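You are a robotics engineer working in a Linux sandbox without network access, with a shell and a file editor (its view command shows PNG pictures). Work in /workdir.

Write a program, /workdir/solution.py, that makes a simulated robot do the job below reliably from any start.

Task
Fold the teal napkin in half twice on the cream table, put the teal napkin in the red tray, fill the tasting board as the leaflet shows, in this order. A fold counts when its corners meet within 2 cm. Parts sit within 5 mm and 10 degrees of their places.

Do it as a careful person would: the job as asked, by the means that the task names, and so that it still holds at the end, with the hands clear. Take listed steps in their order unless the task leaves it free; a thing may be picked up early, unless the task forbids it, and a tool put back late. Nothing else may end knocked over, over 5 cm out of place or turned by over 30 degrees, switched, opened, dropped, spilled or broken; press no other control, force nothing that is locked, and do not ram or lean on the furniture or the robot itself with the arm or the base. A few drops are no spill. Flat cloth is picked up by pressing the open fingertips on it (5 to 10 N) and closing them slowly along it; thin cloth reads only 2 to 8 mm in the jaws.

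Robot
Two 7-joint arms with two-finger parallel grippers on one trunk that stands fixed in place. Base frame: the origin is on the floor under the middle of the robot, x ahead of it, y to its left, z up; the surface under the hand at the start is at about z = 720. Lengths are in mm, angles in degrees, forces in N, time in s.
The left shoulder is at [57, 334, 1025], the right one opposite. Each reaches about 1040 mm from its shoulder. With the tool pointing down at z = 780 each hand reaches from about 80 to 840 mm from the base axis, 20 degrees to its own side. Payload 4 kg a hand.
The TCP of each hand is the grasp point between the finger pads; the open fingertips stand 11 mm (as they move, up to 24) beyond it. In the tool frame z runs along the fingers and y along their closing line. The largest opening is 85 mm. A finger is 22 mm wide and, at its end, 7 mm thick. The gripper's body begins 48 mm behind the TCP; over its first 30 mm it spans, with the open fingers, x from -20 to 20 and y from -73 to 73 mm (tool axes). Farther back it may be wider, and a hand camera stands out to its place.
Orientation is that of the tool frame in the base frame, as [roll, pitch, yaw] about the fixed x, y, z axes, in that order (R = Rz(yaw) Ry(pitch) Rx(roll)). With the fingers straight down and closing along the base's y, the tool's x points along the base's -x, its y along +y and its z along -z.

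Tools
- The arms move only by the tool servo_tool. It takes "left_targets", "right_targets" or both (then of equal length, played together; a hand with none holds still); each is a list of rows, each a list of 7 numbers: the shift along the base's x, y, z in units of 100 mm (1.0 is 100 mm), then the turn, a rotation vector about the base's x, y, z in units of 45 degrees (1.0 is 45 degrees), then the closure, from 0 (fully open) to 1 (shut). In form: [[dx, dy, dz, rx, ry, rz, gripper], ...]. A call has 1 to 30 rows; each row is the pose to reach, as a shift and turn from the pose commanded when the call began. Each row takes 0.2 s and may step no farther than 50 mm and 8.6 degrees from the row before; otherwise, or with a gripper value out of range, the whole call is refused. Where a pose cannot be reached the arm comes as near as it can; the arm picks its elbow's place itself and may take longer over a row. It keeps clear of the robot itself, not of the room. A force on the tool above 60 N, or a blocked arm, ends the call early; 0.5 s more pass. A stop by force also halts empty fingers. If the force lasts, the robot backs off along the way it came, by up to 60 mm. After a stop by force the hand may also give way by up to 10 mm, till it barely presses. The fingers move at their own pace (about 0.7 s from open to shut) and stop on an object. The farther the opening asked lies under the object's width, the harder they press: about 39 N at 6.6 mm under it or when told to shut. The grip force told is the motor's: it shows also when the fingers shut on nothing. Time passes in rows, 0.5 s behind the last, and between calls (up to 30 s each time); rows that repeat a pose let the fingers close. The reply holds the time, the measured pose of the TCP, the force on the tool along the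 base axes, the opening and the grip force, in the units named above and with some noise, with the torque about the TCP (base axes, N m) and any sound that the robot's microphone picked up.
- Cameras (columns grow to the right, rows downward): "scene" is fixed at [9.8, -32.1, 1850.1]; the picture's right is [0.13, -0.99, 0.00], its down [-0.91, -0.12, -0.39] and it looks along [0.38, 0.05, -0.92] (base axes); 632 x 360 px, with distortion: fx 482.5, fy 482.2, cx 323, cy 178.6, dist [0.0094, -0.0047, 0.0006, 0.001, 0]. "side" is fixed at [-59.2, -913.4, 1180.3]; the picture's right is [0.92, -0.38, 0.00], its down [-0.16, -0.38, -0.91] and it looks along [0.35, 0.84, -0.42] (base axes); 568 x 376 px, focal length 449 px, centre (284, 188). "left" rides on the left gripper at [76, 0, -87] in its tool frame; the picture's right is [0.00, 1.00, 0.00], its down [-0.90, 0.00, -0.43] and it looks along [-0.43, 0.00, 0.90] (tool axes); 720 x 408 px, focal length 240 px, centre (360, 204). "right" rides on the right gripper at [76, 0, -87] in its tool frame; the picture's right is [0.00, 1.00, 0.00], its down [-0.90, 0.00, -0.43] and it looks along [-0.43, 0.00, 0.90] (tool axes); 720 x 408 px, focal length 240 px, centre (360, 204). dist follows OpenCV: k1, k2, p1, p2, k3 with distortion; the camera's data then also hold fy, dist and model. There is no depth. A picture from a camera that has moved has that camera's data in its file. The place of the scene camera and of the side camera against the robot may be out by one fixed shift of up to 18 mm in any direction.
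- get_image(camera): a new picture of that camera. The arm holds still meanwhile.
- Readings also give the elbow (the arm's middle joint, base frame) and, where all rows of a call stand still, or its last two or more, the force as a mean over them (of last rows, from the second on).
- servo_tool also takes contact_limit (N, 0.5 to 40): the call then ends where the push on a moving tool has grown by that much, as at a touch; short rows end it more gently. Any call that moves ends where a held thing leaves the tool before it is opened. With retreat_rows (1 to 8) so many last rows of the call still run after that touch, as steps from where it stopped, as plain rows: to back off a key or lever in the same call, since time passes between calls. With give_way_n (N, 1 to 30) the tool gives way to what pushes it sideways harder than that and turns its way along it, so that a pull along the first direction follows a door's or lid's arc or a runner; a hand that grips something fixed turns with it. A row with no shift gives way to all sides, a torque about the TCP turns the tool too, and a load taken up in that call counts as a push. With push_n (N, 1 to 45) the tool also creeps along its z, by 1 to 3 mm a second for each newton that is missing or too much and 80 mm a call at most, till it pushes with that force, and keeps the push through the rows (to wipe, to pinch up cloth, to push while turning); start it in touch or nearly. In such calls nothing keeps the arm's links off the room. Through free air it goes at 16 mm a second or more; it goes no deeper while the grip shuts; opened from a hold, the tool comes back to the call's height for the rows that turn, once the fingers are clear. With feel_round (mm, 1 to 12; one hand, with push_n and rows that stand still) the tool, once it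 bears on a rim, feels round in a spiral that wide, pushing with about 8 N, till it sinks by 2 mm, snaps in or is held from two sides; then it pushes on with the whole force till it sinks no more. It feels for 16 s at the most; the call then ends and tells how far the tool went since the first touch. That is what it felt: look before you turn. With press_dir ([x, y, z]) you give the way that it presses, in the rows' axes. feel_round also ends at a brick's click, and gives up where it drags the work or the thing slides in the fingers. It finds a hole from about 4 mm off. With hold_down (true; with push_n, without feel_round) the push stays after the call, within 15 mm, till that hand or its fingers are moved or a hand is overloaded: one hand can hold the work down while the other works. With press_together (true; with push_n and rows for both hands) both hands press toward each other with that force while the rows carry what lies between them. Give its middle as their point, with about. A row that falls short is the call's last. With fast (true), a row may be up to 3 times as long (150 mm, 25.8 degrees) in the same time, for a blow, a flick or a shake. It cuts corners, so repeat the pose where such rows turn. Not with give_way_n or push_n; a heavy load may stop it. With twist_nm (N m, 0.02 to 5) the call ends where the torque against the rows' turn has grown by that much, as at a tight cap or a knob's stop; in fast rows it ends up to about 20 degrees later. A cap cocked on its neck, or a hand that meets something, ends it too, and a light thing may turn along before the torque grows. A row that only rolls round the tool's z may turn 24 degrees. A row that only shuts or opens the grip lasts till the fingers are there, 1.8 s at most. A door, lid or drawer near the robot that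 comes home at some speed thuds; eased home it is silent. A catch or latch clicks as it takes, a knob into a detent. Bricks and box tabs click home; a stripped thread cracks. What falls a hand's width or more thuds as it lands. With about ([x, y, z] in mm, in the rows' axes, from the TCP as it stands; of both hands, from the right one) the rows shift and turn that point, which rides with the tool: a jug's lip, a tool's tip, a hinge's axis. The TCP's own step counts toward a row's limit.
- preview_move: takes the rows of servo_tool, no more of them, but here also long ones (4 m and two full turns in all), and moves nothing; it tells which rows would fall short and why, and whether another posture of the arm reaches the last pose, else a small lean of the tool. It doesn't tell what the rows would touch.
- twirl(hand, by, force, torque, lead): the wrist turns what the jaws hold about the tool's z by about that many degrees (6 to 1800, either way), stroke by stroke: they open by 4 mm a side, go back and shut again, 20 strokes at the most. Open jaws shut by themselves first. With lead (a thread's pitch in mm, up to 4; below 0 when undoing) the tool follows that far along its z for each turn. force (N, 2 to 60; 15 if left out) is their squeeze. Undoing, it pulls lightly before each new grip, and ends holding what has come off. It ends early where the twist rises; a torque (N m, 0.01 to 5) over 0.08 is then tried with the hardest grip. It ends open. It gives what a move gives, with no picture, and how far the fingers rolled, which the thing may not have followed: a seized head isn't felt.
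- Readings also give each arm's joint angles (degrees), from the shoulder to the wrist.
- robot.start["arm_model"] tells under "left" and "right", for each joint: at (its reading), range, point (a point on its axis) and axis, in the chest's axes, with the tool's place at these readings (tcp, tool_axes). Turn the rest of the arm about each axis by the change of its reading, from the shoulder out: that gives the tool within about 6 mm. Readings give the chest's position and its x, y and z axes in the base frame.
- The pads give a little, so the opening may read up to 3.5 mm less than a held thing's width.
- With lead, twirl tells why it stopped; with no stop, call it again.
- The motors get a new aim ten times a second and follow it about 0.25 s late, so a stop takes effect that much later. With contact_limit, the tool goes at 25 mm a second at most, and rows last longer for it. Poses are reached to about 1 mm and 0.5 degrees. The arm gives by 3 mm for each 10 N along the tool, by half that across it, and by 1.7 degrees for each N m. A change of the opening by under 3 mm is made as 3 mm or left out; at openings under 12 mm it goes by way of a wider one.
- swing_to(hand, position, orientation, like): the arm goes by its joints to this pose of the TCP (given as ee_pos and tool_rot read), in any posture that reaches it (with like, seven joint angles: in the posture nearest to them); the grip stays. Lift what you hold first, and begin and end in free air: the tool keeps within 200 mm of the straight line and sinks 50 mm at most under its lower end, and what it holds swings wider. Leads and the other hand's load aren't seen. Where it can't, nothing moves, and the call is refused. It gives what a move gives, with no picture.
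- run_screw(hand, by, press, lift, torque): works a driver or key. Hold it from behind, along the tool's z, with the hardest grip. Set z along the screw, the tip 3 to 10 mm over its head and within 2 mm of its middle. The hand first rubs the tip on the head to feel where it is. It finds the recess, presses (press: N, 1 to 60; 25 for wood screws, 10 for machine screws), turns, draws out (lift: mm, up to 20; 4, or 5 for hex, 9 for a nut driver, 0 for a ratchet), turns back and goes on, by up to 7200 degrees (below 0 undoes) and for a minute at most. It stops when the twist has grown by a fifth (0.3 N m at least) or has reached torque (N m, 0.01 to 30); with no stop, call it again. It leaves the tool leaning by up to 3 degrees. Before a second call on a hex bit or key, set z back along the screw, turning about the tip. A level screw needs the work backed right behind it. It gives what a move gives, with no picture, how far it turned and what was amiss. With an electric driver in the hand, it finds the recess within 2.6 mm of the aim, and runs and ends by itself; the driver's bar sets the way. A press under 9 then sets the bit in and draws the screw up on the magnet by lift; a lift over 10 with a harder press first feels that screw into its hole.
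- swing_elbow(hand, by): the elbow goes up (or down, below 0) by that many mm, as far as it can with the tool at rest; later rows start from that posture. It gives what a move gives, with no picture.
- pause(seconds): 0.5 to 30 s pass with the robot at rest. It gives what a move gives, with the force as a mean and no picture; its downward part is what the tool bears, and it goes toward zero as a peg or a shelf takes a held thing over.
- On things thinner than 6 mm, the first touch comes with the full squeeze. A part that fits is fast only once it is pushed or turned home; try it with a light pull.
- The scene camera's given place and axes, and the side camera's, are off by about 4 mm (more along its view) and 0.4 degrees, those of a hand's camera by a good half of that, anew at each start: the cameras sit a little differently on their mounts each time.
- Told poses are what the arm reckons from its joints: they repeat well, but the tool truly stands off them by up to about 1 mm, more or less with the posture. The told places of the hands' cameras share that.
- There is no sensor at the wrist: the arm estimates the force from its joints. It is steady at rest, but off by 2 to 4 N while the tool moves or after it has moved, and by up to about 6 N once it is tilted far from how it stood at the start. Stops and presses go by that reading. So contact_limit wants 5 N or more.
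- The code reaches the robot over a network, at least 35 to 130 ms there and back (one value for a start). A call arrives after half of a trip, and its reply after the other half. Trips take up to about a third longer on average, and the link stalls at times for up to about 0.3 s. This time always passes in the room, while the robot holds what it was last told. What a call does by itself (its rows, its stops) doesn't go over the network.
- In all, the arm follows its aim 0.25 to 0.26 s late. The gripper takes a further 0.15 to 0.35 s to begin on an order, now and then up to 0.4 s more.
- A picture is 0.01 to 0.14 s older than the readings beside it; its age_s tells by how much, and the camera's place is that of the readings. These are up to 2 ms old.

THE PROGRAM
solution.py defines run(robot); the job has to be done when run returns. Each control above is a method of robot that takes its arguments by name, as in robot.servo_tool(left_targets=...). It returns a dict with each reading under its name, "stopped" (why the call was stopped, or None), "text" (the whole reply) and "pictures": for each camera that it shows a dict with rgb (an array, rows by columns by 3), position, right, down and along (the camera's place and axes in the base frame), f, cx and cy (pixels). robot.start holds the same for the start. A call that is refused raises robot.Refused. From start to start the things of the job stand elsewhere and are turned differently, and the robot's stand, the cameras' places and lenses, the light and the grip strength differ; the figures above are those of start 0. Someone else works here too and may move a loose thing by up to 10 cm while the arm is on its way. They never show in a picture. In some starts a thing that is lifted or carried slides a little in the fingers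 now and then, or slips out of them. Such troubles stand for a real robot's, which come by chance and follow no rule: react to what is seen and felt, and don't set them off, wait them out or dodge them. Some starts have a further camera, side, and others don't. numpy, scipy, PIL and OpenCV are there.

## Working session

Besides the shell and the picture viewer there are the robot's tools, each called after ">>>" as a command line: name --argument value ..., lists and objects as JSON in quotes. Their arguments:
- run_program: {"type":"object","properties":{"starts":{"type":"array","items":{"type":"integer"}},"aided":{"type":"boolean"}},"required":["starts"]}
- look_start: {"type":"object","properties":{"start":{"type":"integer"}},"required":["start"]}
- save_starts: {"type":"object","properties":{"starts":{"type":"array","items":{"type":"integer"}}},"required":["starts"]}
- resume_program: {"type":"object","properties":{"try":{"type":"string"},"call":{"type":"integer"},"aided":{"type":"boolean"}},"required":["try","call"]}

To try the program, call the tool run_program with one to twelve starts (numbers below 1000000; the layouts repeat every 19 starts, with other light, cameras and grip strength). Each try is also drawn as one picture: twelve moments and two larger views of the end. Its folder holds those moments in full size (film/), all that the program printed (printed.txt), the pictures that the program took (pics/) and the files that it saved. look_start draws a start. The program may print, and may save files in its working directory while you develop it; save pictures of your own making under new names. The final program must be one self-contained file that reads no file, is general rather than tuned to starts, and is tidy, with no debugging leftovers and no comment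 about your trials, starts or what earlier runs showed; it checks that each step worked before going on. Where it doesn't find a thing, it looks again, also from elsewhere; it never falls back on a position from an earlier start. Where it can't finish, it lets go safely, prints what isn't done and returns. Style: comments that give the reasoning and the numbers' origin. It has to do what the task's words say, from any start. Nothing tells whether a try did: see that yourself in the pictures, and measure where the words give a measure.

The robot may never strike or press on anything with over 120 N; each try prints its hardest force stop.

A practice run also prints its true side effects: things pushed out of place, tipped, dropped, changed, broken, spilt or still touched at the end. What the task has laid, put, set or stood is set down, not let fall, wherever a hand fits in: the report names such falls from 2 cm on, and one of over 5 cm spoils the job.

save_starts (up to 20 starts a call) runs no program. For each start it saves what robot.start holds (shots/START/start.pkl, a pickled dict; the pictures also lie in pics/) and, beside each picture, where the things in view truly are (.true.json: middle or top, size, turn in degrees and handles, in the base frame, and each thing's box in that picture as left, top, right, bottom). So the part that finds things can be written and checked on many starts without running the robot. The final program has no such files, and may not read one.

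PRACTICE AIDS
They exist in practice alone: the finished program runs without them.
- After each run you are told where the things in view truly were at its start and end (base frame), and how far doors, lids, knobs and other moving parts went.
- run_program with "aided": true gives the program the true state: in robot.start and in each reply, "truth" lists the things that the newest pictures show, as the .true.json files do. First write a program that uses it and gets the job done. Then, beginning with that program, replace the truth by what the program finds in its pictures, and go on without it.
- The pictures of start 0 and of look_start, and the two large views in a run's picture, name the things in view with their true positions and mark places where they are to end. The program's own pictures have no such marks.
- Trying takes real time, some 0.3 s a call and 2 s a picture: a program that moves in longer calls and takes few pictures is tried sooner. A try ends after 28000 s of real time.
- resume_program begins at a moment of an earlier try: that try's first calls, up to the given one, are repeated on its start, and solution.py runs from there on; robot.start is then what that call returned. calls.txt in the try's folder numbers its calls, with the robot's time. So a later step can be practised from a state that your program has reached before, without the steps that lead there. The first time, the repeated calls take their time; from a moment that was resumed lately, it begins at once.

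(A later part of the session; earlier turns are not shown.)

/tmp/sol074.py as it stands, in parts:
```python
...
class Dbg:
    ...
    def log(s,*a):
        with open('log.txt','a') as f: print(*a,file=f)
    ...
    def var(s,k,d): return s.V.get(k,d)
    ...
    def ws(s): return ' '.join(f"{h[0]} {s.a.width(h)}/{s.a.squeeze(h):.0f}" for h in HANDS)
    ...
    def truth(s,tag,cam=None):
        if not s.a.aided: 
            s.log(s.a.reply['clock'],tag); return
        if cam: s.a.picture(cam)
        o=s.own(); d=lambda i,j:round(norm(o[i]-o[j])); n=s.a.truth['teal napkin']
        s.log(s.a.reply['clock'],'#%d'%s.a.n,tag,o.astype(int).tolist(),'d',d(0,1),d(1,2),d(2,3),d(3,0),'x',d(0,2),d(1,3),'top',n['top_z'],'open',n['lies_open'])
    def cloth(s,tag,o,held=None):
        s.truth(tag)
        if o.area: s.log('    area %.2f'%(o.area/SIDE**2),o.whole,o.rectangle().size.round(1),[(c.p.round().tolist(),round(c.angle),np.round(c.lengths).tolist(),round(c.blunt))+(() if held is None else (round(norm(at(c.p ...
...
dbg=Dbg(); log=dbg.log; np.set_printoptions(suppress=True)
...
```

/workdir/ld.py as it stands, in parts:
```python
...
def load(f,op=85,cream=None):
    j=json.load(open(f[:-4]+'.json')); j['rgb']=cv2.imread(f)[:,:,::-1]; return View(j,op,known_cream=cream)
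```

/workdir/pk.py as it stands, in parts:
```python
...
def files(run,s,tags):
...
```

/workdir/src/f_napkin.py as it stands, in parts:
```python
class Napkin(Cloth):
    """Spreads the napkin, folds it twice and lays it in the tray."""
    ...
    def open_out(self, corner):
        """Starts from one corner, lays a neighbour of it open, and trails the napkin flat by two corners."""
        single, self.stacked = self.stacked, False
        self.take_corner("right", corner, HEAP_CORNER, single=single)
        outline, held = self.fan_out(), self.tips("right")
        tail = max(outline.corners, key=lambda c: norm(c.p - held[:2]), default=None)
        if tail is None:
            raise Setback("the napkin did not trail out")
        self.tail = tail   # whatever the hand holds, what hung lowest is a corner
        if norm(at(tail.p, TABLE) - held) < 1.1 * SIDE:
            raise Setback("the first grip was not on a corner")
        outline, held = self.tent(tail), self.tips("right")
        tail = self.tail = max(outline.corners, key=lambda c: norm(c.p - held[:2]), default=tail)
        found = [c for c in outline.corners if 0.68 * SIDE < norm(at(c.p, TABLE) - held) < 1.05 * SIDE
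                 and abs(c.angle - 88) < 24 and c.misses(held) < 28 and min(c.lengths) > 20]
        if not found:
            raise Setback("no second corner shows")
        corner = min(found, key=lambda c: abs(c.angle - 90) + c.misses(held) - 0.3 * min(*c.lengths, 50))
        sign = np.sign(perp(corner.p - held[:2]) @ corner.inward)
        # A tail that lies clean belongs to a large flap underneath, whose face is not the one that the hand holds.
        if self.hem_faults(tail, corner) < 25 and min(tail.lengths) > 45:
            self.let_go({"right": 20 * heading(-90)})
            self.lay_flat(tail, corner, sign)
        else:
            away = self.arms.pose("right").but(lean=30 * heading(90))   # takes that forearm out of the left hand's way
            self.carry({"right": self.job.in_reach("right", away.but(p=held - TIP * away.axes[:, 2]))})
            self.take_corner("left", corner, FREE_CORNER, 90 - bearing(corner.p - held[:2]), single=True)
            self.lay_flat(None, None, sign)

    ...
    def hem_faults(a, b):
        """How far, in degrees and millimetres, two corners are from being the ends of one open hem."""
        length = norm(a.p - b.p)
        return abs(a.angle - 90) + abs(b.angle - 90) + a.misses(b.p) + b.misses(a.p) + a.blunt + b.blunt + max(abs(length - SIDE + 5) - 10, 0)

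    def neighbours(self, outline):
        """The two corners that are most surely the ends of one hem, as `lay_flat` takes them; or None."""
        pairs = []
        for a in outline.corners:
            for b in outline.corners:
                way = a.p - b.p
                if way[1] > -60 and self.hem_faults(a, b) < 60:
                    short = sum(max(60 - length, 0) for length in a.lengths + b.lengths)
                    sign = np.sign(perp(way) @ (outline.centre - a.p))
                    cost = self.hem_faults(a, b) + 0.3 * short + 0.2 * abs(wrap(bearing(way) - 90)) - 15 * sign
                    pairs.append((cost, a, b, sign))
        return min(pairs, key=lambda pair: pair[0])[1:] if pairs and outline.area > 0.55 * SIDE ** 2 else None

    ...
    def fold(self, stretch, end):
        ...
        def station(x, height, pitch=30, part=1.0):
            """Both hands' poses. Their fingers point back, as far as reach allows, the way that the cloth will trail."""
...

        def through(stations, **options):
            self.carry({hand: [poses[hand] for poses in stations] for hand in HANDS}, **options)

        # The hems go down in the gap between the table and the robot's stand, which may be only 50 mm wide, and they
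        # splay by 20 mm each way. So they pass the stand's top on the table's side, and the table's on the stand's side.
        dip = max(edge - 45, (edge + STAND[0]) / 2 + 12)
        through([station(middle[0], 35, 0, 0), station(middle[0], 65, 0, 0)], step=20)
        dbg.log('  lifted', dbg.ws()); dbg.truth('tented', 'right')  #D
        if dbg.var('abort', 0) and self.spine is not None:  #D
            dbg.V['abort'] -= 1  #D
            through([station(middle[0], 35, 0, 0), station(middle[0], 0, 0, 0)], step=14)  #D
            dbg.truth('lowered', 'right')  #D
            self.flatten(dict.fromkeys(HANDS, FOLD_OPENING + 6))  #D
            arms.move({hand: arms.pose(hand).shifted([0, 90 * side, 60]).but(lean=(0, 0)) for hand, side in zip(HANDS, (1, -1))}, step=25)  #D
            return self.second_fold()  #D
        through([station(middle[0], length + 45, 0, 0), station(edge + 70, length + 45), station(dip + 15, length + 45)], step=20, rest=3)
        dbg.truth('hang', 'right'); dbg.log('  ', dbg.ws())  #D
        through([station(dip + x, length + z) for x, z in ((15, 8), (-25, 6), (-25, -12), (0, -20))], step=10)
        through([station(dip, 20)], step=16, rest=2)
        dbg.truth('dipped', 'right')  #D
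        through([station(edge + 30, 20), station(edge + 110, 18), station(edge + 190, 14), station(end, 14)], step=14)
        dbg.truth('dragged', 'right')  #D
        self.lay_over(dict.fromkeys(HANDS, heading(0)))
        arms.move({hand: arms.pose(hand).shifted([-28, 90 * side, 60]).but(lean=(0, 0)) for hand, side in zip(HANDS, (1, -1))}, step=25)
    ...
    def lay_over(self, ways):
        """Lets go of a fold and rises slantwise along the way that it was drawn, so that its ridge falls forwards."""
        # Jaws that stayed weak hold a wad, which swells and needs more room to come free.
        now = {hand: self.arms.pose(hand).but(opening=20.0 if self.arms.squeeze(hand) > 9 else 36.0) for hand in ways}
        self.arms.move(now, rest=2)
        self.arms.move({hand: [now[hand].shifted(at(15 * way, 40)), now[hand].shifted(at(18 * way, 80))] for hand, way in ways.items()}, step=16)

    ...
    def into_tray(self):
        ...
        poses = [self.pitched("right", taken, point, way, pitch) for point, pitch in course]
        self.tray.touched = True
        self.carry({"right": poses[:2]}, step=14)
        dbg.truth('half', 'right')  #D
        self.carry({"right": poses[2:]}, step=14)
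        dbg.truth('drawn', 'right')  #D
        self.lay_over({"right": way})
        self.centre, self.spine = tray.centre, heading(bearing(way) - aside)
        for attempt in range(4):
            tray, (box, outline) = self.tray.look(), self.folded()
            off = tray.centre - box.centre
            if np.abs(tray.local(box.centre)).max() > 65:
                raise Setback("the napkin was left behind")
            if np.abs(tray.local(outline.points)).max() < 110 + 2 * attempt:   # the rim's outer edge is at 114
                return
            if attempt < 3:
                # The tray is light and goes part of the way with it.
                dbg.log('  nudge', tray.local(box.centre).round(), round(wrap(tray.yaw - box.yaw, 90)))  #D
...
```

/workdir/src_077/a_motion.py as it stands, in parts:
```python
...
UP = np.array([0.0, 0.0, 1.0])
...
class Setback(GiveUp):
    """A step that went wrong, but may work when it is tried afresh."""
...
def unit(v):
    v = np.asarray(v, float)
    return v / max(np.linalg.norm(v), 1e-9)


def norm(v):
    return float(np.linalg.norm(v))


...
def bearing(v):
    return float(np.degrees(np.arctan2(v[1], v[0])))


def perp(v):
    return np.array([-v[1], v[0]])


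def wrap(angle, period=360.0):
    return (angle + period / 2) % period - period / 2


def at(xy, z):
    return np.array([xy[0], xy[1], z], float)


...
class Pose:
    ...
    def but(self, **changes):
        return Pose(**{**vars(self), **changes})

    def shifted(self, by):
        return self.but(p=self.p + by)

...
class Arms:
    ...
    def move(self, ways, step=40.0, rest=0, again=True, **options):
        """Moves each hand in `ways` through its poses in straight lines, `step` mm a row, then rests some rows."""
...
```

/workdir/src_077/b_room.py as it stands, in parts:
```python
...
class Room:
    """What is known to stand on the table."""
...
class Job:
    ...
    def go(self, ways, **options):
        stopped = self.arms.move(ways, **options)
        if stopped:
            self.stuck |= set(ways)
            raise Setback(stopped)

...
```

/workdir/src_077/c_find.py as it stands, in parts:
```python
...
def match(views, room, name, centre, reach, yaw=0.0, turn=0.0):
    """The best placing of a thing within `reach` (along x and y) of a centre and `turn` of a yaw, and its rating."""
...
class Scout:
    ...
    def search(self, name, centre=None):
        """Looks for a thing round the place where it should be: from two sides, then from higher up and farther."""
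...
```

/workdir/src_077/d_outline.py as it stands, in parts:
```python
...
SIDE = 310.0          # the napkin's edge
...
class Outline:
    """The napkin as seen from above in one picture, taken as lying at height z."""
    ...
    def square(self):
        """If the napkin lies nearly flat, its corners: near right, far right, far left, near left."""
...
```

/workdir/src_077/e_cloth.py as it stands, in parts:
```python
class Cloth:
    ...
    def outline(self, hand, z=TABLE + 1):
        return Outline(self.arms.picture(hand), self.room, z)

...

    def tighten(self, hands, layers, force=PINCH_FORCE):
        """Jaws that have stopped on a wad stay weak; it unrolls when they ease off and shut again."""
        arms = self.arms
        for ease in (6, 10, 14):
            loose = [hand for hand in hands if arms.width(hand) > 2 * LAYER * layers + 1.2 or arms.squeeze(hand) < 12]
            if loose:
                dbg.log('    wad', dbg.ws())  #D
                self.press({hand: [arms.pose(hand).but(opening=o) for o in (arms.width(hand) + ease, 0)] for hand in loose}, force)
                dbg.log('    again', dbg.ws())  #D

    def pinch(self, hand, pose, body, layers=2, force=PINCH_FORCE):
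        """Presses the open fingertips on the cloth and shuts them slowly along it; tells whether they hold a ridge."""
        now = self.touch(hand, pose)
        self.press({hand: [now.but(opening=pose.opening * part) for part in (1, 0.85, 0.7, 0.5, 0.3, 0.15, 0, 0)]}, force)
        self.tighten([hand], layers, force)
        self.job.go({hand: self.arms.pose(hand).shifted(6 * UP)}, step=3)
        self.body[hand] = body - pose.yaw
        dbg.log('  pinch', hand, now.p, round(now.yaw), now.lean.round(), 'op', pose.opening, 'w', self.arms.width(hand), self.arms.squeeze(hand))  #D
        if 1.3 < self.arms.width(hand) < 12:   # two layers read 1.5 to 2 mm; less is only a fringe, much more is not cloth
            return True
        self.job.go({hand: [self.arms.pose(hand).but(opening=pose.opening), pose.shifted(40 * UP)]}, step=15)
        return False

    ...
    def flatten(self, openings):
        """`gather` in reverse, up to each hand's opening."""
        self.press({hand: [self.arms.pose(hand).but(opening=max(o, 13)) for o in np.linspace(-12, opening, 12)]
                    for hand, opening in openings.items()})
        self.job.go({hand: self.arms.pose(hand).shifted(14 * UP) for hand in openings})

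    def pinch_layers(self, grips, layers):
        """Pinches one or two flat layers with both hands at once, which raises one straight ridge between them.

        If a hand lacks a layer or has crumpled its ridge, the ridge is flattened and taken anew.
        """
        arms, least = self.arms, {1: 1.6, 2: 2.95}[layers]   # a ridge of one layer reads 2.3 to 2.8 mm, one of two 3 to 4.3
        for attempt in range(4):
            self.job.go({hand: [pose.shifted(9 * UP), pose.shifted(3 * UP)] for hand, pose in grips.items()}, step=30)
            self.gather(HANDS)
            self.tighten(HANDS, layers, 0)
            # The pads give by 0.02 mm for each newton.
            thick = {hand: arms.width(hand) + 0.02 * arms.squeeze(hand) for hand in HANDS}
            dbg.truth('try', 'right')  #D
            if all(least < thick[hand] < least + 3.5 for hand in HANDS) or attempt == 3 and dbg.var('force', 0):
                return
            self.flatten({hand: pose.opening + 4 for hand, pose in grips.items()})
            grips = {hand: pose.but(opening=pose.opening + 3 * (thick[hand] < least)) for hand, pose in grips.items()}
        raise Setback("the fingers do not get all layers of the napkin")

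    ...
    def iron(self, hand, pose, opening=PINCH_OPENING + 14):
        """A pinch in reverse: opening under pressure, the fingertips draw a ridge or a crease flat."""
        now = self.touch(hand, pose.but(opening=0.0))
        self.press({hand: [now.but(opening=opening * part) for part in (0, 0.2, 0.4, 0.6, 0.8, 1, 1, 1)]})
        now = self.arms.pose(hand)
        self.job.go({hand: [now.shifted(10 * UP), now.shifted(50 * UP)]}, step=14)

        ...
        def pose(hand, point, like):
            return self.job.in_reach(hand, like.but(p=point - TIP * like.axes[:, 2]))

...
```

View /workdir/view/m.png

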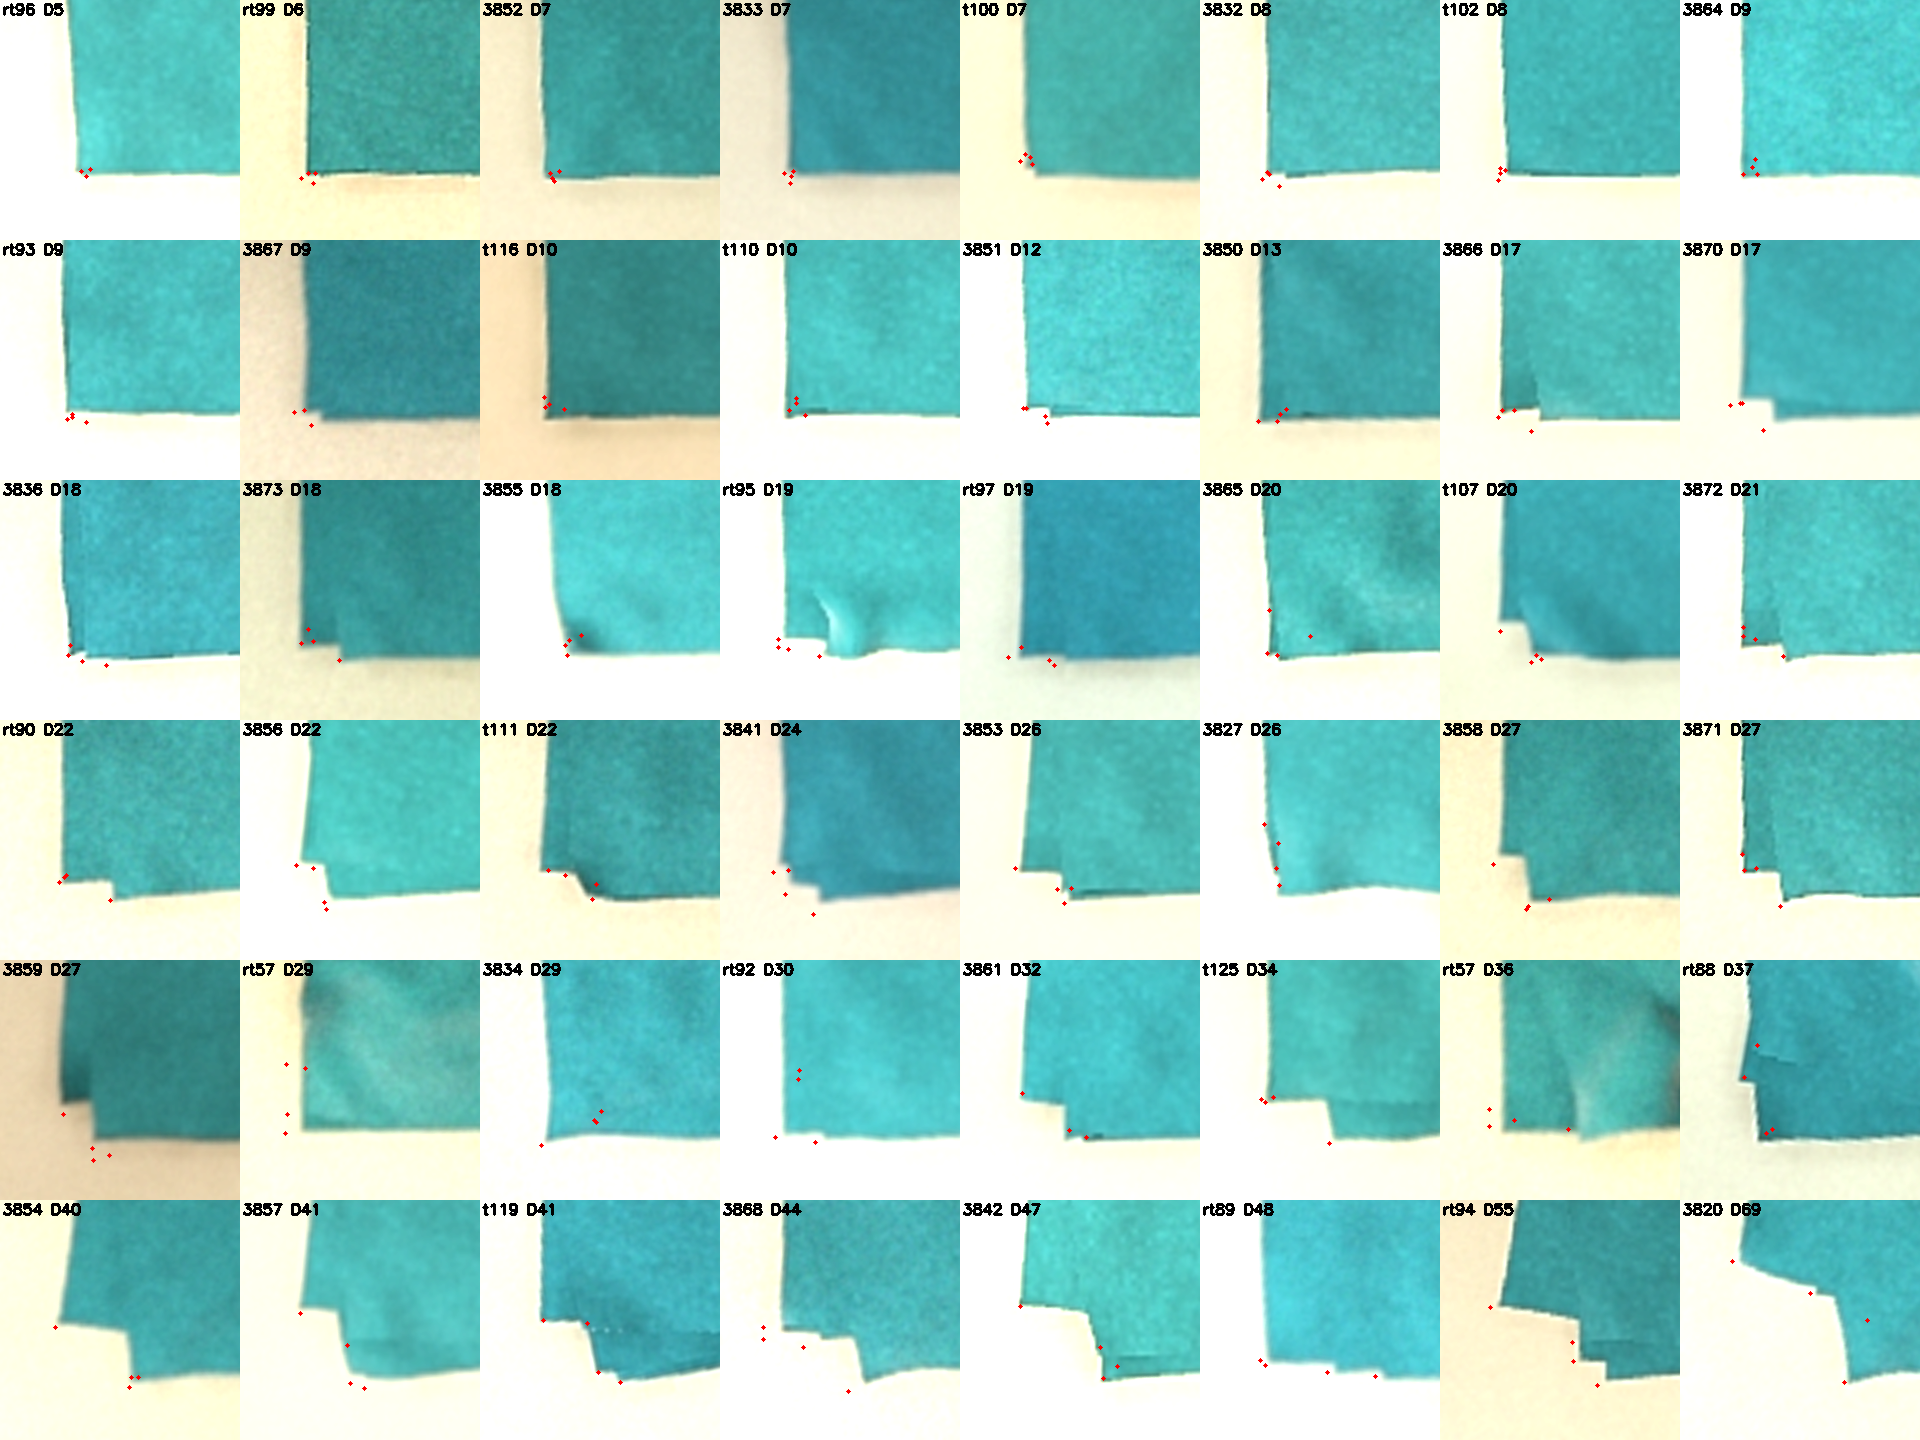

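```bash
cd /workdir; for k in 3862 3863 3868 3869 3871; do echo == $k; awk '/CHECK/{c=1} c' runs/074_start$k/log.txt | grep -v -E "TEXT|found|area|wad|again" | sed -E 's/\[\[.*\]\]//' | awk '/SETBACK/{c=1} c' | cut -c1-130; done
```

```text
== 3862
SETBACK the corners of the second fold do not meet
500.4 #221 look  d 14 108 15 88 x 101 96 top 748.0 open 0.28
  pinch right [ 357.3 -129.7  744.9] -137 [0. 0.] op 34.0 w 0.0 31.7
  pinch right [ 359.9 -122.5  743.8] -139 [ 0. -0.] op 44.0 w 2.4 27.1
  pinch right [ 357.  -132.9  745.1] -142 [-0.  0.] op 36.0 w 1.6 39.9
549.7 #248 hang  d 300 278 160 123 x 58 421 top 1159.0 open 0.15
561.1 #252 fan  d 242 214 213 193 x 43 422 top 786.0 open 0.56
  pinch left [532.6 -87.  743.1] 224 [0. 0.] op 46.0 w 1.9 37.2
  hem 1 [169. 129.] span 308
580.2 #260 hang  d 308 301 246 129 x 121 361 top 1036.0 open 0.24
594.2 #265 tent  d 293 292 314 166 x 150 398 top 749.0 open 0.62
  pinch right [ 354.1 -132.9  743. ] -168 [-0. -0.] op 46.0 w 1.9 39.5
  pinch left [488.4  79.9 743.1] 104 [ 0. -0.] op 46.0 w 1.6 40.4
  flat True -1.0
634.0 #283 hang  d 310 279 291 293 x 411 417 top 1047.0 open 0.13
639.7 #285 trailed  d 317 294 292 303 x 427 426 top 743.0 open 0.9
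661.3 #296 look  d 315 307 293 307 x 434 430 top 730.0 open 0.95
FLAT 661.3 14:16:15
  score l 85.1/0 r 1.9/31
673.2 #301 scored  d 274 314 302 312 x 426 424 top 738.0 open 0.93
678.8 #304 ironed  d 308 309 301 305 x 434 431 top 730.0 open 0.96
  score l 85.1/0 r 6.4/3
695.7 #309 scored  d 272 312 304 311 x 429 420 top 736.0 open 0.92
699.4 #312 ironed  d 291 311 303 310 x 431 429 top 736.0 open 0.94
  score l 85.1/0 r 1.9/40
708.8 #317 scored  d 305 314 267 311 x 426 421 top 737.0 open 0.91
713.4 #320 ironed  d 305 314 280 307 x 426 426 top 736.0 open 0.92
718.3 #322 look  d 305 314 280 307 x 426 426 top 736.0 open 0.92
LIMIT
== 3863
SETBACK the corners of the second fold do not meet
613.3 #265 look  d 11 132 10 117 x 127 122 top 750.0 open 0.31
  pinch right [354.4 -83.2 744.9] -136 [0. 0.] op 34.0 w 2.0 21.9
631.6 #274 hang  d 16 286 35 305 x 294 296 top 1162.0 open 0.12
642.7 #278 fan  d 16 218 10 238 x 231 224 top 784.0 open 0.29
SETBACK the first grip was not on a corner
656.8 #284 look  d 28 129 22 171 x 152 147 top 760.0 open 0.28
  pinch right [ 616.7 -144.6  746.3] -179 [0. 0.] op 34.0 w 2.7 5.1
701.0 #297 hang  d 10 281 54 279 x 270 289 top 1179.0 open 0.11
712.3 #301 fan  d 10 206 49 237 x 207 235 top 801.0 open 0.3
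SETBACK the first grip was not on a corner
731.6 #308 look  d 5 175 51 151 x 176 149 top 766.0 open 0.31
LIMIT
== 3868
SETBACK the corners of the second fold do not meet
555.0 #252 look  d 17 26 45 5 x 42 19 top 741.0 open 0.28
  pinch right [ 364.7 -204.5  746.1] -139 [0. 0.] op 34.0 w 0.0 36.3
  pinch right [ 362.1 -186.6  745.1] -137 [ 0. -0.] op 44.0 w 2.3 30.3
  pinch right [ 362.  -198.4  746.2] -137 [-0. -0.] op 36.0 w 1.7 36.9
600.3 #278 hang  d 101 278 217 169 x 376 69 top 1158.0 open 0.12
611.4 #282 fan  d 152 290 208 239 x 434 87 top 785.0 open 0.46
  pinch left [486.1 -71.1 745. ] 102 [-0.  0.] op 34.0 w 2.0 36.9
  tip span 398
630.8 #291 hang  d 282 316 255 300 x 433 62 top 1024.0 open 0.16
647.0 #296 tent  d 282 315 249 297 x 441 66 top 769.0 open 0.53
  pinch left [ 457.2 -176.7  743.4] 169 [ 0. -0.] op 46.0 w 2.0 28.7
  flat False -1.0
665.3 #306 hang  d 291 278 229 164 x 375 272 top 1046.0 open 0.18
670.9 #308 trailed  d 301 280 282 176 x 425 286 top 743.0 open 0.75
692.1 #319 look  d 305 277 286 176 x 424 297 top 740.0 open 0.78
  pinch right [599.   -7.8 743.1] -137 [0. 0.] op 46.0 w 2.0 36.4
  pinch left [351.4   4.3 743.3] 131 [-0.  0.] op 46.0 w 2.0 19.6
  flat True 1.0
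738.7 #336 hang  d 290 298 277 254 x 409 377 top 1082.0 open 0.12
745.1 #338 trailed  d 291 288 312 290 x 430 405 top 744.0 open 0.88
769.3 #349 look  d 304 309 308 232 x 425 388 top 750.0 open 0.85
LIMIT
== 3869
SETBACK the corners of the first fold do not meet
499.0 #212 look  d 35 312 85 310 x 345 275 top 735.0 open 0.56
  pinch right [ 522.1 -192.2  743.4] -42 [-0.  0.] op 46.0 w 2.0 31.7
  pinch left [525.9  61.3 743.3] 215 [-0.  0.] op 46.0 w 1.6 31.3
  flat True 1.0
534.7 #228 hang  d 89 307 76 294 x 338 265 top 1088.0 open 0.21
542.5 #231 trailed  d 76 312 111 252 x 358 202 top 750.0 open 0.49
567.4 #244 look  d 73 313 115 252 x 363 198 top 750.0 open 0.53
  pinch right [481.6  96.8 744.5] -60 [0. 0.] op 34.0 w 2.0 31.8
590.9 #254 hang  d 292 151 137 272 x 401 104 top 1164.0 open 0.1
602.2 #258 fan  d 258 167 145 270 x 412 54 top 784.0 open 0.39
  pinch left [472.2 -76.5 742.7] 217 [-0. -0.] op 46.0 w 2.0 31.3
  hem 1 [74. 99.] span 329
624.1 #266 hang  d 303 175 123 305 x 369 63 top 1037.0 open 0.23
637.6 #271 tent  d 310 227 165 299 x 400 68 top 748.0 open 0.39
STOP servo_tool stopped in row 6 (left hand): the held thing left the tool; the commanded pose is now the measured one
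  pinch left [376.6 -54.9 742.9] 170 [ 0. -0.] op 46.0 w 2.0 31.6
  flat False -1.0
657.9 #282 hang  d 299 254 291 279 x 415 378 top 1052.0 open 0.13
663.6 #284 trailed  d 299 275 297 283 x 430 385 top 746.0 open 0.88
689.8 #296 look  d 305 300 296 282 x 431 405 top 735.0 open 0.94
  smooth right 93 12.8
705.2 #303 look  d 304 305 297 297 x 436 414 top 727.0 open 0.99
LIMIT
== 3871
SETBACK the corners of the second fold do not meet
736.6 #318 look  d 19 22 7 11 x 9 27 top 738.0 open 0.27
LIMIT
```

```bash
cd /workdir; for k in 117 122; do echo == $k; grep -v -E "found|wad|again" runs/077_start$k/log.txt | awk '/flat/{c=1} c' | cut -c1-330; done; sed -n 120,258p src/a_motion.py
```

```text
== 117
  flat True -1.0
245.9 #105 hang [[681, -272, 749], [656, -281, 1049], [662, 7, 1044], [745, 0, 813]] d 301 288 246 287 x 406 378 top 1058.0 open 0.12
251.6 #107 trailed [[589, -323, 725], [293, -282, 748], [303, 5, 749], [572, -39, 722]] d 300 287 274 285 x 436 371 top 750.0 open 0.85
STOP servo_tool stopped in row 3 (left hand): the held thing left the tool; the commanded pose is now the measured one
SETBACK stopped in row 3 (left hand): the held thing left the tool; the commanded pose is now the measured one
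269.6 #116 look [[589, -322, 726], [284, -303, 726], [293, -6, 724], [570, -39, 721]] d 306 297 279 284 x 433 389 top 740.0 open 0.93
    area 0.96 True [318.8 310.3] [([295.0, -6.0], 103, [298.0, 129.0], 1), ([286.0, -305.0], 73, [34.0, 299.0], 3), ([590.0, -324.0], 82, [263.0, 304.0], 2)]
  pinch right [ 310.4 -279.7  743.5] -134 [-4. -4.] op 46.0 w 2.0 30.8
  pinch left [310.1 -35.6 743.4] 139 [0. 0.] op 46.0 w 2.0 31.1
  flat True -1.0
303.2 #132 hang [[706, -291, 777], [658, -287, 1045], [658, 6, 1048], [736, -8, 810]] d 272 293 251 286 x 405 373 top 1054.0 open 0.16
308.8 #134 trailed [[584, -318, 725], [294, -288, 741], [302, 4, 752], [577, -14, 732]] d 292 292 276 304 x 429 394 top 752.0 open 0.83
STOP servo_tool stopped in row 3 (left hand): the held thing left the tool; the commanded pose is now the measured one
SETBACK stopped in row 3 (left hand): the held thing left the tool; the commanded pose is now the measured one
327.7 #143 look [[583, -316, 726], [285, -280, 734], [288, -3, 726], [577, -14, 732]] d 300 277 289 302 x 430 395 top 744.0 open 0.91
    area 0.93 True [321.4 304.9] [([290.0, -3.0], 98, [260.0, 283.0], 1), ([285.0, -286.0], 41, [23.0, 28.0], 0), ([584.0, -318.0], 84, [298.0, 242.0], 2), ([590.0, -2.0], 95, [264.0, 303.0], 11)]
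  smooth right 41 0.0
  smooth left 95 11.2
STOP servo_tool stopped in row 4 (left hand): the held thing left the tool; the commanded pose is now the measured one
SETBACK stopped in row 4 (left hand): the held thing left the tool; the commanded pose is now the measured one
363.1 #157 look [[591, -308, 726], [281, -283, 721], [296, 17, 727], [594, 0, 733]] d 311 300 299 308 x 439 422 top 733.0 open 0.97
    area 1.00 True [319.6 313.8] [([297.0, 18.0], 100, [298.0, 302.0], 0), ([282.0, -279.0], 93, [310.0, 297.0], 2), ([591.0, -309.0], 83, [311.0, 310.0], 1), ([607.0, 2.0], 100, [23.0, 308.0], 5)]
LIMIT
== 122
  flat False -1.0
201.0 #87 hang [[660, -335, 1049], [689, -45, 1015], [685, -33, 771], [669, -319, 771]] d 293 244 286 279 x 411 367 top 1052.0 open 0.13
206.7 #89 trailed [[296, -334, 744], [328, -43, 721], [547, -45, 721], [588, -331, 729]] d 294 219 289 292 x 383 388 top 750.0 open 0.82
234.2 #101 look [[291, -339, 727], [313, -41, 721], [547, -45, 721], [589, -331, 729]] d 299 234 289 298 x 390 400 top 749.0 open 0.89
    area 0.91 True [317.1 303.3] [([311.0, -45.0], 104, [29.0, 128.0], 1), ([292.0, -339.0], 83, [298.0, 262.0], 2), ([590.0, -330.0], 93, [214.0, 298.0], 1), ([575.0, -48.0], 123, [134.0, 64.0], 3)]
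  pinch right [ 316.  -315.1  743.4] -135 [-4. -4.] op 46.0 w 2.0 20.9
  pinch left [ 557.2 -302.4  745.2] 134 [ 15. -15.] op 46.0 w 1.6 21.1
  flat True 1.0
280.2 #120 hang [[194, -329, 1088], [150, -321, 819], [191, -56, 810], [189, -49, 1071]] d 273 268 261 281 x 390 373 top 1088.0 open 0.14
288.4 #123 trailed [[604, -329, 750], [307, -330, 721], [309, -20, 721], [587, -37, 731]] d 298 310 279 293 x 428 405 top 750.0 open 0.87
314.1 #136 look [[658, -286, 721], [370, -363, 721], [338, -56, 721], [631, -110, 736]] d 298 309 298 179 x 394 364 top 767.0 open 0.79
    area 0.80 True [298.8 312.5] [([339.0, -53.0], 92, [233.0, 169.0], 3), ([375.0, -360.0], 103, [198.0, 263.0], 1), ([653.0, -279.0], 55, [24.0, 108.0], 3), ([638.0, -101.0], 93, [43.0, 39.0], 6)]
  pinch right [ 604.7 -123.7  743. ] -128 [ 0. -0.] op 46.0 w 2.0 20.3
TEXT 346.0 ['left hand out of reach, approached as far as the arm can: row 7 (row 7: the arm would meet the other arm; short by 14.0 mm and 6.0 degrees)[[199.0, 181.0, 1393.0], [369.0, -167.0, 1259.0]]']
TEXT 348.8 ['left hand out of reach, approached as far as the arm can: row 2 (row 2: the arm would meet the other arm; short by 14.0 mm and 6.0 degrees)[[198.0, 181.0, 1393.0], [369.0, -167.0, 1259.0]]']
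SETBACK the arm fell short of its aim
TEXT 350.4 ['left hand out of reach, approached as far as the arm can: row 3 (row 3: the arm would meet the other arm; short by 39.0 mm and 0.0 degrees)[[205.0, 217.0, 1404.0], [369.0, -167.0, 1259.0]]']
TEXT 353.6 ['left hand out of reach, approached as far as the arm can: row 2 (row 2: the arm would meet the other arm; short by 39.0 mm and 0.0 degrees)[[206.0, 216.0, 1402.0], [369.0, -167.0, 1259.0]]']
368.6 #159 look [[659, -292, 721], [366, -356, 721], [359, -47, 721], [646, -105, 729]] d 300 309 293 188 x 387 376 top 764.0 open 0.79
    area 0.80 True [294.9 312.6] [([360.0, -44.0], 93, [253.0, 158.0], 3), ([369.0, -354.0], 101, [198.0, 273.0], 1), ([651.0, -291.0], 45, [17.0, 48.0], 0), ([649.0, -101.0], 66, [54.0, 44.0], 4)]
LIMIT
            self.opening[hand] = min(self.width(hand), FULL_OPEN) if self.squeeze(hand) < 10 else 0.0

    def width(self, hand):
        return self.reply[hand + "_grip_width"]

    def squeeze(self, hand):
        return self.reply[hand + "_finger_force"]

    def force(self, hand):
        return np.array(self.reply.get(hand + "_mean force", self.reply[hand + "_wrist_force"]), float)

    def pose(self, hand):
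        """The measured pose, with the opening that was last asked for."""
        axes = Rotation.from_euler("xyz", self.reply[hand + "_tool_rot"], degrees=True).as_matrix()
        return Pose.of(self.reply[hand + "_ee_pos"], axes, self.yaw[hand], self.opening[hand])

    def extension(self, hand, pose):
        """The vector from the shoulder to the wrist joint."""
        return pose.p - self.WRIST_BACK * pose.axes[:, 2] - self.SHOULDER[hand]

    def overreach(self, hand, pose):
        """The vector by which the wrist would have to lie beyond its range."""
        arm = self.extension(hand, pose)
        return unit(arm) * (norm(arm) - np.clip(norm(arm), *self.WRIST_RANGE))

    def wrist_bend(self, hand, pose):
        """The angle between the forearm and the tool when the elbow is up."""
        arm = self.extension(hand, pose)
        way, length = unit(arm), np.clip(norm(arm), *self.WRIST_RANGE)
        along = (length ** 2 + self.FOREARM ** 2 - self.UPPER_ARM ** 2) / (2 * length * self.FOREARM)
        forearm = along * way + np.sqrt(1 - along ** 2) * unit(way * way[2] - UP)
        return float(np.degrees(np.arccos(forearm @ pose.axes[:, 2])))

    def reaches(self, hand, pose):
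        return not self.overreach(hand, pose).any() and self.wrist_bend(hand, pose) < 110   # that joint ends at 117

    def middle_yaw(self, hand, place):
        """The yaw at which the last joint is in the middle of its range: the camera then faces the shoulder."""
        return bearing(place[:2] - self.SHOULDER[hand][:2]) + (180.0 if hand == "left" else -180.0)

    def unwrap_yaw(self, hand):
        joint = self.reply[hand + "_joint angles"][6]
        middle = self.middle_yaw(hand, np.array(self.reply[hand + "_ee_pos"]))
        self.yaw[hand] = middle - joint if hand == "left" else middle + joint

    def allowed_yaw(self, hand, place, yaw, period=360.0, near=None):
        """Of the yaws that equal `yaw` up to `period`, the one nearest to `near` that the last joint has room for."""
        middle = self.middle_yaw(hand, place)
        near = self.yaw[hand] if near is None else near
        options = middle + wrap(yaw - middle, period) + period * np.arange(-180 // period - 1, 180 // period + 2)
        return float(min(options, key=lambda y: abs(y - near) + 100 * max(abs(y - middle) - 160, 0)))

    def call(self, tool, **arguments):
        try:
            self.reply = getattr(self.robot, tool)(**arguments)
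        except self.robot.Refused as why:
            raise Setback(f"the robot refused a move: {why}") from None
        return self.reply

    def picture(self, hand):
        view = View(self.robot.get_image(camera=hand)["pictures"][hand], self.width(hand), self.lens[hand], self.cream.get(hand))
        if hand not in self.cream:
            self.cream[hand] = view.cream
        return view

    def play(self, rows, **options):
        """Plays one pose per row for each hand in `rows`; returns why it was stopped, or None."""
        base = {hand: self.pose(hand) for hand in rows}
        count = len(next(iter(rows.values())))
        first = 0
        while first < count:
            # A call takes 30 rows, and its turns must stay under half a revolution to be unambiguous.
            last = first + 1
            while last < min(first + 30, count) and all(abs(rows[h][last].yaw - base[h].yaw) < 150 for h in rows):
                last += 1
            targets = {}
            for hand, poses in rows.items():
                targets[hand + "_targets"] = [self._row(base[hand], pose) for pose in poses[first:last]]
                base[hand] = poses[last - 1]
                self.yaw[hand], self.opening[hand] = base[hand].yaw, base[hand].opening
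            stopped = self.call("servo_tool", **targets, **options)["stopped"]
            if stopped:
                return stopped
            if not options and any(norm(self.pose(hand).p - base[hand].p) > 12 for hand in rows):
                return "the arm fell short of its aim"
            first = last
        return None

    @staticmethod
    def _row(base, pose):
        turn = Rotation.from_matrix(pose.axes @ base.axes.T).as_rotvec(degrees=True)
        closure = np.clip(1 - pose.opening / FULL_OPEN, 0, 1)
        return [float(v) for v in (*(pose.p - base.p) / 100, *turn / 45, closure)]

    def move(self, ways, step=40.0, rest=0, again=True, **options):
        """Moves each hand in `ways` through its poses in straight lines, `step` mm a row, then rests some rows."""
        ways = {hand: way if isinstance(way, list) else [way] for hand, way in ways.items()}
        now = {hand: self.pose(hand) for hand in ways}
        rows = {hand: [] for hand in ways}
        for goals in zip(*ways.values()):
            goals = dict(zip(ways, goals))
            count = 1
            for hand, goal in goals.items():
                turn = np.hypot(goal.yaw - now[hand].yaw, norm(goal.lean - now[hand].lean))
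                count = max(count, int(np.ceil(norm(goal.p - now[hand].p) / step)), int(np.ceil(turn / 7.5)))
            for hand, goal in goals.items():
                rows[hand] += [now[hand].towards(goal, (i + 1) / count) for i in range(count)]
            now = goals
        stopped = self.play({hand: poses + poses[-1:] * rest for hand, poses in rows.items()}, **options)
        if stopped and again and any(words in self.reply["text"] for words in ("would meet", "at its end")):
            # The elbows drift as the hands turn. At their highest, each is on its own side and the wrists are least bent.
            for hand in HANDS:
                self.call("swing_elbow", hand=hand, by=300)
            now = {hand: self.pose(hand) for hand in rows}
            reached = np.argmin(np.sum([[norm(pose.p - now[hand].p) + abs(pose.yaw - now[hand].yaw) for pose in rows[hand]]
                                        for hand in rows], axis=0))
            return self.move({hand: poses[reached:] for hand, poses in rows.items()}, step, rest, False, **options)
        return stopped


# ------------------------------------------------------------------ vision

# Each colour's middle and spread in `tint`, as red less green, blue less green, and green.
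COLOURS = {
    "table": ((0.0, -0.02, -0.1), (0.05, 0.07, 0.6)),
    "white": ((-0.04, 0.17, -0.1), (0.06, 0.1, 0.5)),
    "wood": ((0.26, -0.24, -0.6), (0.14, 0.15, 0.9)),
    "red": ((0.9, 0.07, -1.1), (0.42, 0.25, 1.4)),
    "vanilla": ((0.0, -0.06, 0.0), (0.05, 0.09, 0.4)),
    "strawberry": ((0.3, 0.19, -0.25), (0.17, 0.1, 0.5)),
    "chocolate": ((0.24, -0.03, -1.05), (0.15, 0.1, 0.5)),
    "cup": ((-0.03, 0.15, -0.2), (0.08, 0.11, 0.7)),
    "yellow band": ((0.17, -1.0, -0.3), (0.16, 0.55, 0.8)),
    "pink band": ((0.7, 0.42, -0.7), (0.35, 0.22, 0.9)),
    "number": ((0.45, -0.65, -0.4), (0.22, 0.35, 0.6)),
    "wafer": ((0.2, -0.4, -0.5), (0.15, 0.22, 1.0)),
    "spoon": ((-0.8, 0.12, -0.3), (0.45, 0.3, 0.9)),
}
```

```bash
cd /workdir; cat ed.py; cat > p78.py <<'E'
from ed import *
C,N,H='src/e_cloth.py','src/f_napkin.py','src/h_run.py'
def rep(f,a,b):
    s=open(f).read(); assert s.count(a)==1,(f,a,s.count(a)); open(f,'w').write(s.replace(a,b))
rep(C," or attempt == 3 and dbg.var('force', 0):",":")
rep(C,"""        for attempt in range(4):
            self.job.go({hand: [pose.shifted(9""","""        for _ in range(4):
            self.job.go({hand: [pose.shifted(9""")
rep(C,"""    def tighten(self,""",'''    def withdraw(self, ways, step):
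        """Takes open hands off the cloth. The robot stops if cloth that clung to a finger drops off, which is no fault here."""
        if self.arms.move(ways, step=step):
            self.job.go({hand: poses[-1] for hand, poses in ways.items()}, step=step)

    def tighten(self,''')
rep(C,"self.job.go({hand: self.arms.pose(hand).shifted(14 * UP) for hand in openings})","self.withdraw({hand: [self.arms.pose(hand).shifted(14 * UP)] for hand in openings}, 40)")
rep(C,"self.job.go({hand: [now.shifted(10 * UP), now.shifted(50 * UP)]}, step=14)","self.withdraw({hand: [now.shifted(10 * UP), now.shifted(50 * UP)]}, 14)")
rep(C,"self.job.go({hand: [self.arms.pose(hand).but(opening=pose.opening), pose.shifted(40 * UP)]}, step=15)","self.withdraw({hand: [self.arms.pose(hand).but(opening=pose.opening), pose.shifted(40 * UP)]}, 15)")
rep(N,"self.arms.move({hand: [now[hand].shifted(at(15 * way, 40)), now[hand].shifted(at(18 * way, 80))] for hand, way in ways.items()}, step=16)",
 "self.withdraw({hand: [now[hand].shifted(at(15 * way, 40)), now[hand].shifted(at(18 * way, 80))] for hand, way in ways.items()}, 16)")
s=open(N).read(); i=s.index("        if dbg.var('abort'"); j=s.index("        through([station(middle[0], length + 45, 0, 0)"); s=s[:i]+s[j:]
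s=s.replace("dbg.log('  lifted', dbg.ws()); dbg.truth('tented', 'right')","dbg.log('  lifted', dbg.ws())")
open(N,'w').write(s)
rep(N,"""                    cost = self.hem_faults(a, b) + 0.3 * short + 0.2 * abs(wrap(bearing(way) - 90)) - 15 * sign
""","""                    # A hem that is tucked under comes free at the tail, but not at a side, where it makes the tail narrow.
                    tail = outline.points[sign * (outline.points - a.p) @ perp(unit(way)) > 0.75 * SIDE]
                    tucked = np.clip(SIDE - 12 - np.ptp(tail @ unit(way)), 0, 18) if len(tail) > 100 else 0
                    cost = self.hem_faults(a, b) + 0.3 * short + 0.2 * abs(wrap(bearing(way) - 90)) - 15 * sign + 2.5 * tucked
""")
rep(N,"""            raise Setback("the first grip was not on a corner")""","""            self.stacked = True
            raise Setback("the first grip was not on one corner alone")""")
E
PYTHONPATH=. python3 p78.py; cat > nb.py <<'E'
from ld import *
import subprocess,sys,glob,re
room=Room()
class J: arms=None; room=room
n=Napkin(J,None,None)
import pk
for run,starts in (('077',[114,115,117,120,121,122,124]),('074',[3862,3863,3864,3865,3866,3867,3868,3869,3870,3871,3872,3873])):
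  for s in starts:
    tl=[l for l in open(f'runs/{run}_start{s}/log.txt') if re.match(r'\s*[\d.]+ #\d+ look',l)]
    for f,l in zip(pk.files(run,s,['look']),tl):
        if 'right' not in f: continue
        o=Outline(load(f),room)
        if not 0.6<o.area/SIDE**2<0.95: continue
        c=np.array(eval(re.search(r'\[\[.*\]\]',l)[0]))[:,:2]; d=[norm(c[i]-c[(i+1)%4]) for i in range(4)]
        if min(d)>280: continue
        p=n.neighbours(o); sq=o.square()
        if p:
            ia,ib=(int(np.argmin(np.linalg.norm(c-q.p,axis=1))) for q in p[:2]); hem=ia if (ia+1)%4==ib else ib
            print(f[5:],'area %.2f'%(o.area/SIDE**2),'sq',sq and round(min(norm(a.p-b.p) for a,b in zip(sq,sq[1:]+sq[:1]))),np.round(d),'held',hem,'short',np.argmin(d),'OK' if (hem-np.argmin(d))%2 else 'opp','sign',p[2],'bearing',round(bearing(p[0].p-p[1].p)))
        else: print(f[5:],'none',np.round(d))
E
python3 nb.py
```

```text
def sub(f,a,b,n=1):
    s=open(f).read(); assert a in s,(f,a); open(f,'w').write(s.replace(a,b) if n==0 else s.replace(a,b,n))
def between(f,start,end,new):
    s=open(f).read(); i=s.index(start); j=s.index(end,i) if end else len(s); open(f,'w').write(s[:i]+new+s[j:])
077_start115/pics/144_right.png area 0.86 sq None [295. 304. 301. 263.] held 2 short 3 OK sign 1.0 bearing 85
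077_start115/pics/176_right.png area 0.90 sq 275 [303. 301. 290. 237.] held 0 short 3 OK sign 1.0 bearing -180
077_start115/pics/196_right.png area 0.87 sq 276 [302. 304. 287. 241.] held 0 short 3 OK sign 1.0 bearing 179
077_start117/pics/113_right.png area 0.61 sq None [211. 310. 118. 293.] held 1 short 2 OK sign -1.0 bearing 80
077_start117/pics/174_right.png area 0.92 sq 284 [300. 277. 289. 302.] held 3 short 1 opp sign 1.0 bearing 89
077_start120/pics/144_right.png area 0.84 sq None [271. 275. 305. 288.] held 2 short 0 opp sign 1.0 bearing -177
077_start121/pics/110_right.png none [298. 245. 301. 295.]
077_start121/pics/128_right.png area 0.93 sq None [273. 258. 303. 306.] held 3 short 1 opp sign 1.0 bearing 0
077_start121/pics/174_right.png area 0.88 sq 278 [298. 244. 296. 294.] held 0 short 1 OK sign 1.0 bearing -2
077_start121/pics/194_right.png area 0.89 sq 281 [304. 248. 301. 304.] held 0 short 1 OK sign 1.0 bearing -4
077_start122/pics/125_right.png area 0.91 sq None [299. 234. 289. 298.] held 3 short 1 opp sign 1.0 bearing 2
077_start122/pics/164_right.png area 0.80 sq None [298. 309. 298. 178.] held 2 short 3 OK sign 1.0 bearing 171
077_start122/pics/190_right.png area 0.80 sq None [300. 309. 293. 187.] held 1 short 3 opp sign -1.0 bearing 92
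077_start124/pics/109_right.png area 0.67 sq None [295. 145. 304. 294.] held 2 short 1 OK sign 1.0 bearing -177
077_start124/pics/222_right.png area 0.84 sq None [296. 293. 292. 222.] held 2 short 3 OK sign 1.0 bearing -173
077_start124/pics/256_right.png area 0.87 sq 280 [305. 283. 302. 251.] held 0 short 3 OK sign 1.0 bearing 6
074_start3864/pics/129_right.png area 0.91 sq 271 [304. 310. 304. 259.] held 1 short 3 opp sign 1.0 bearing -175
074_start3865/pics/125_right.png area 0.80 sq None [305. 258. 308. 217.] held 0 short 3 OK sign -1.0 bearing 91
074_start3865/pics/159_right.png area 0.91 sq None [294. 296. 288. 258.] held 1 short 3 opp sign 1.0 bearing -176
074_start3868/pics/117_right.png area 0.92 sq None [264. 291. 305. 300.] held 3 short 0 OK sign 1.0 bearing 92
074_start3868/pics/361_right.png area 0.78 sq None [305. 277. 286. 175.] held 0 short 3 OK sign 1.0 bearing 179
074_start3868/pics/392_right.png area 0.85 sq None [304. 309. 308. 232.] held 0 short 3 OK sign 1.0 bearing 81
074_start3871/pics/109_right.png area 0.95 sq None [303. 300. 285. 276.] held 1 short 3 opp sign 1.0 bearing -173
074_start3871/pics/134_right.png area 0.93 sq None [308. 297. 275. 279.] held 0 short 2 opp sign -1.0 bearing 90
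074_start3871/pics/169_right.png area 0.76 sq None [294. 305. 304. 183.] held 2 short 3 OK sign 1.0 bearing 82
074_start3871/pics/261_right.png area 0.95 sq 290 [276. 312. 285. 298.] held 1 short 0 OK sign 1.0 bearing 179
```

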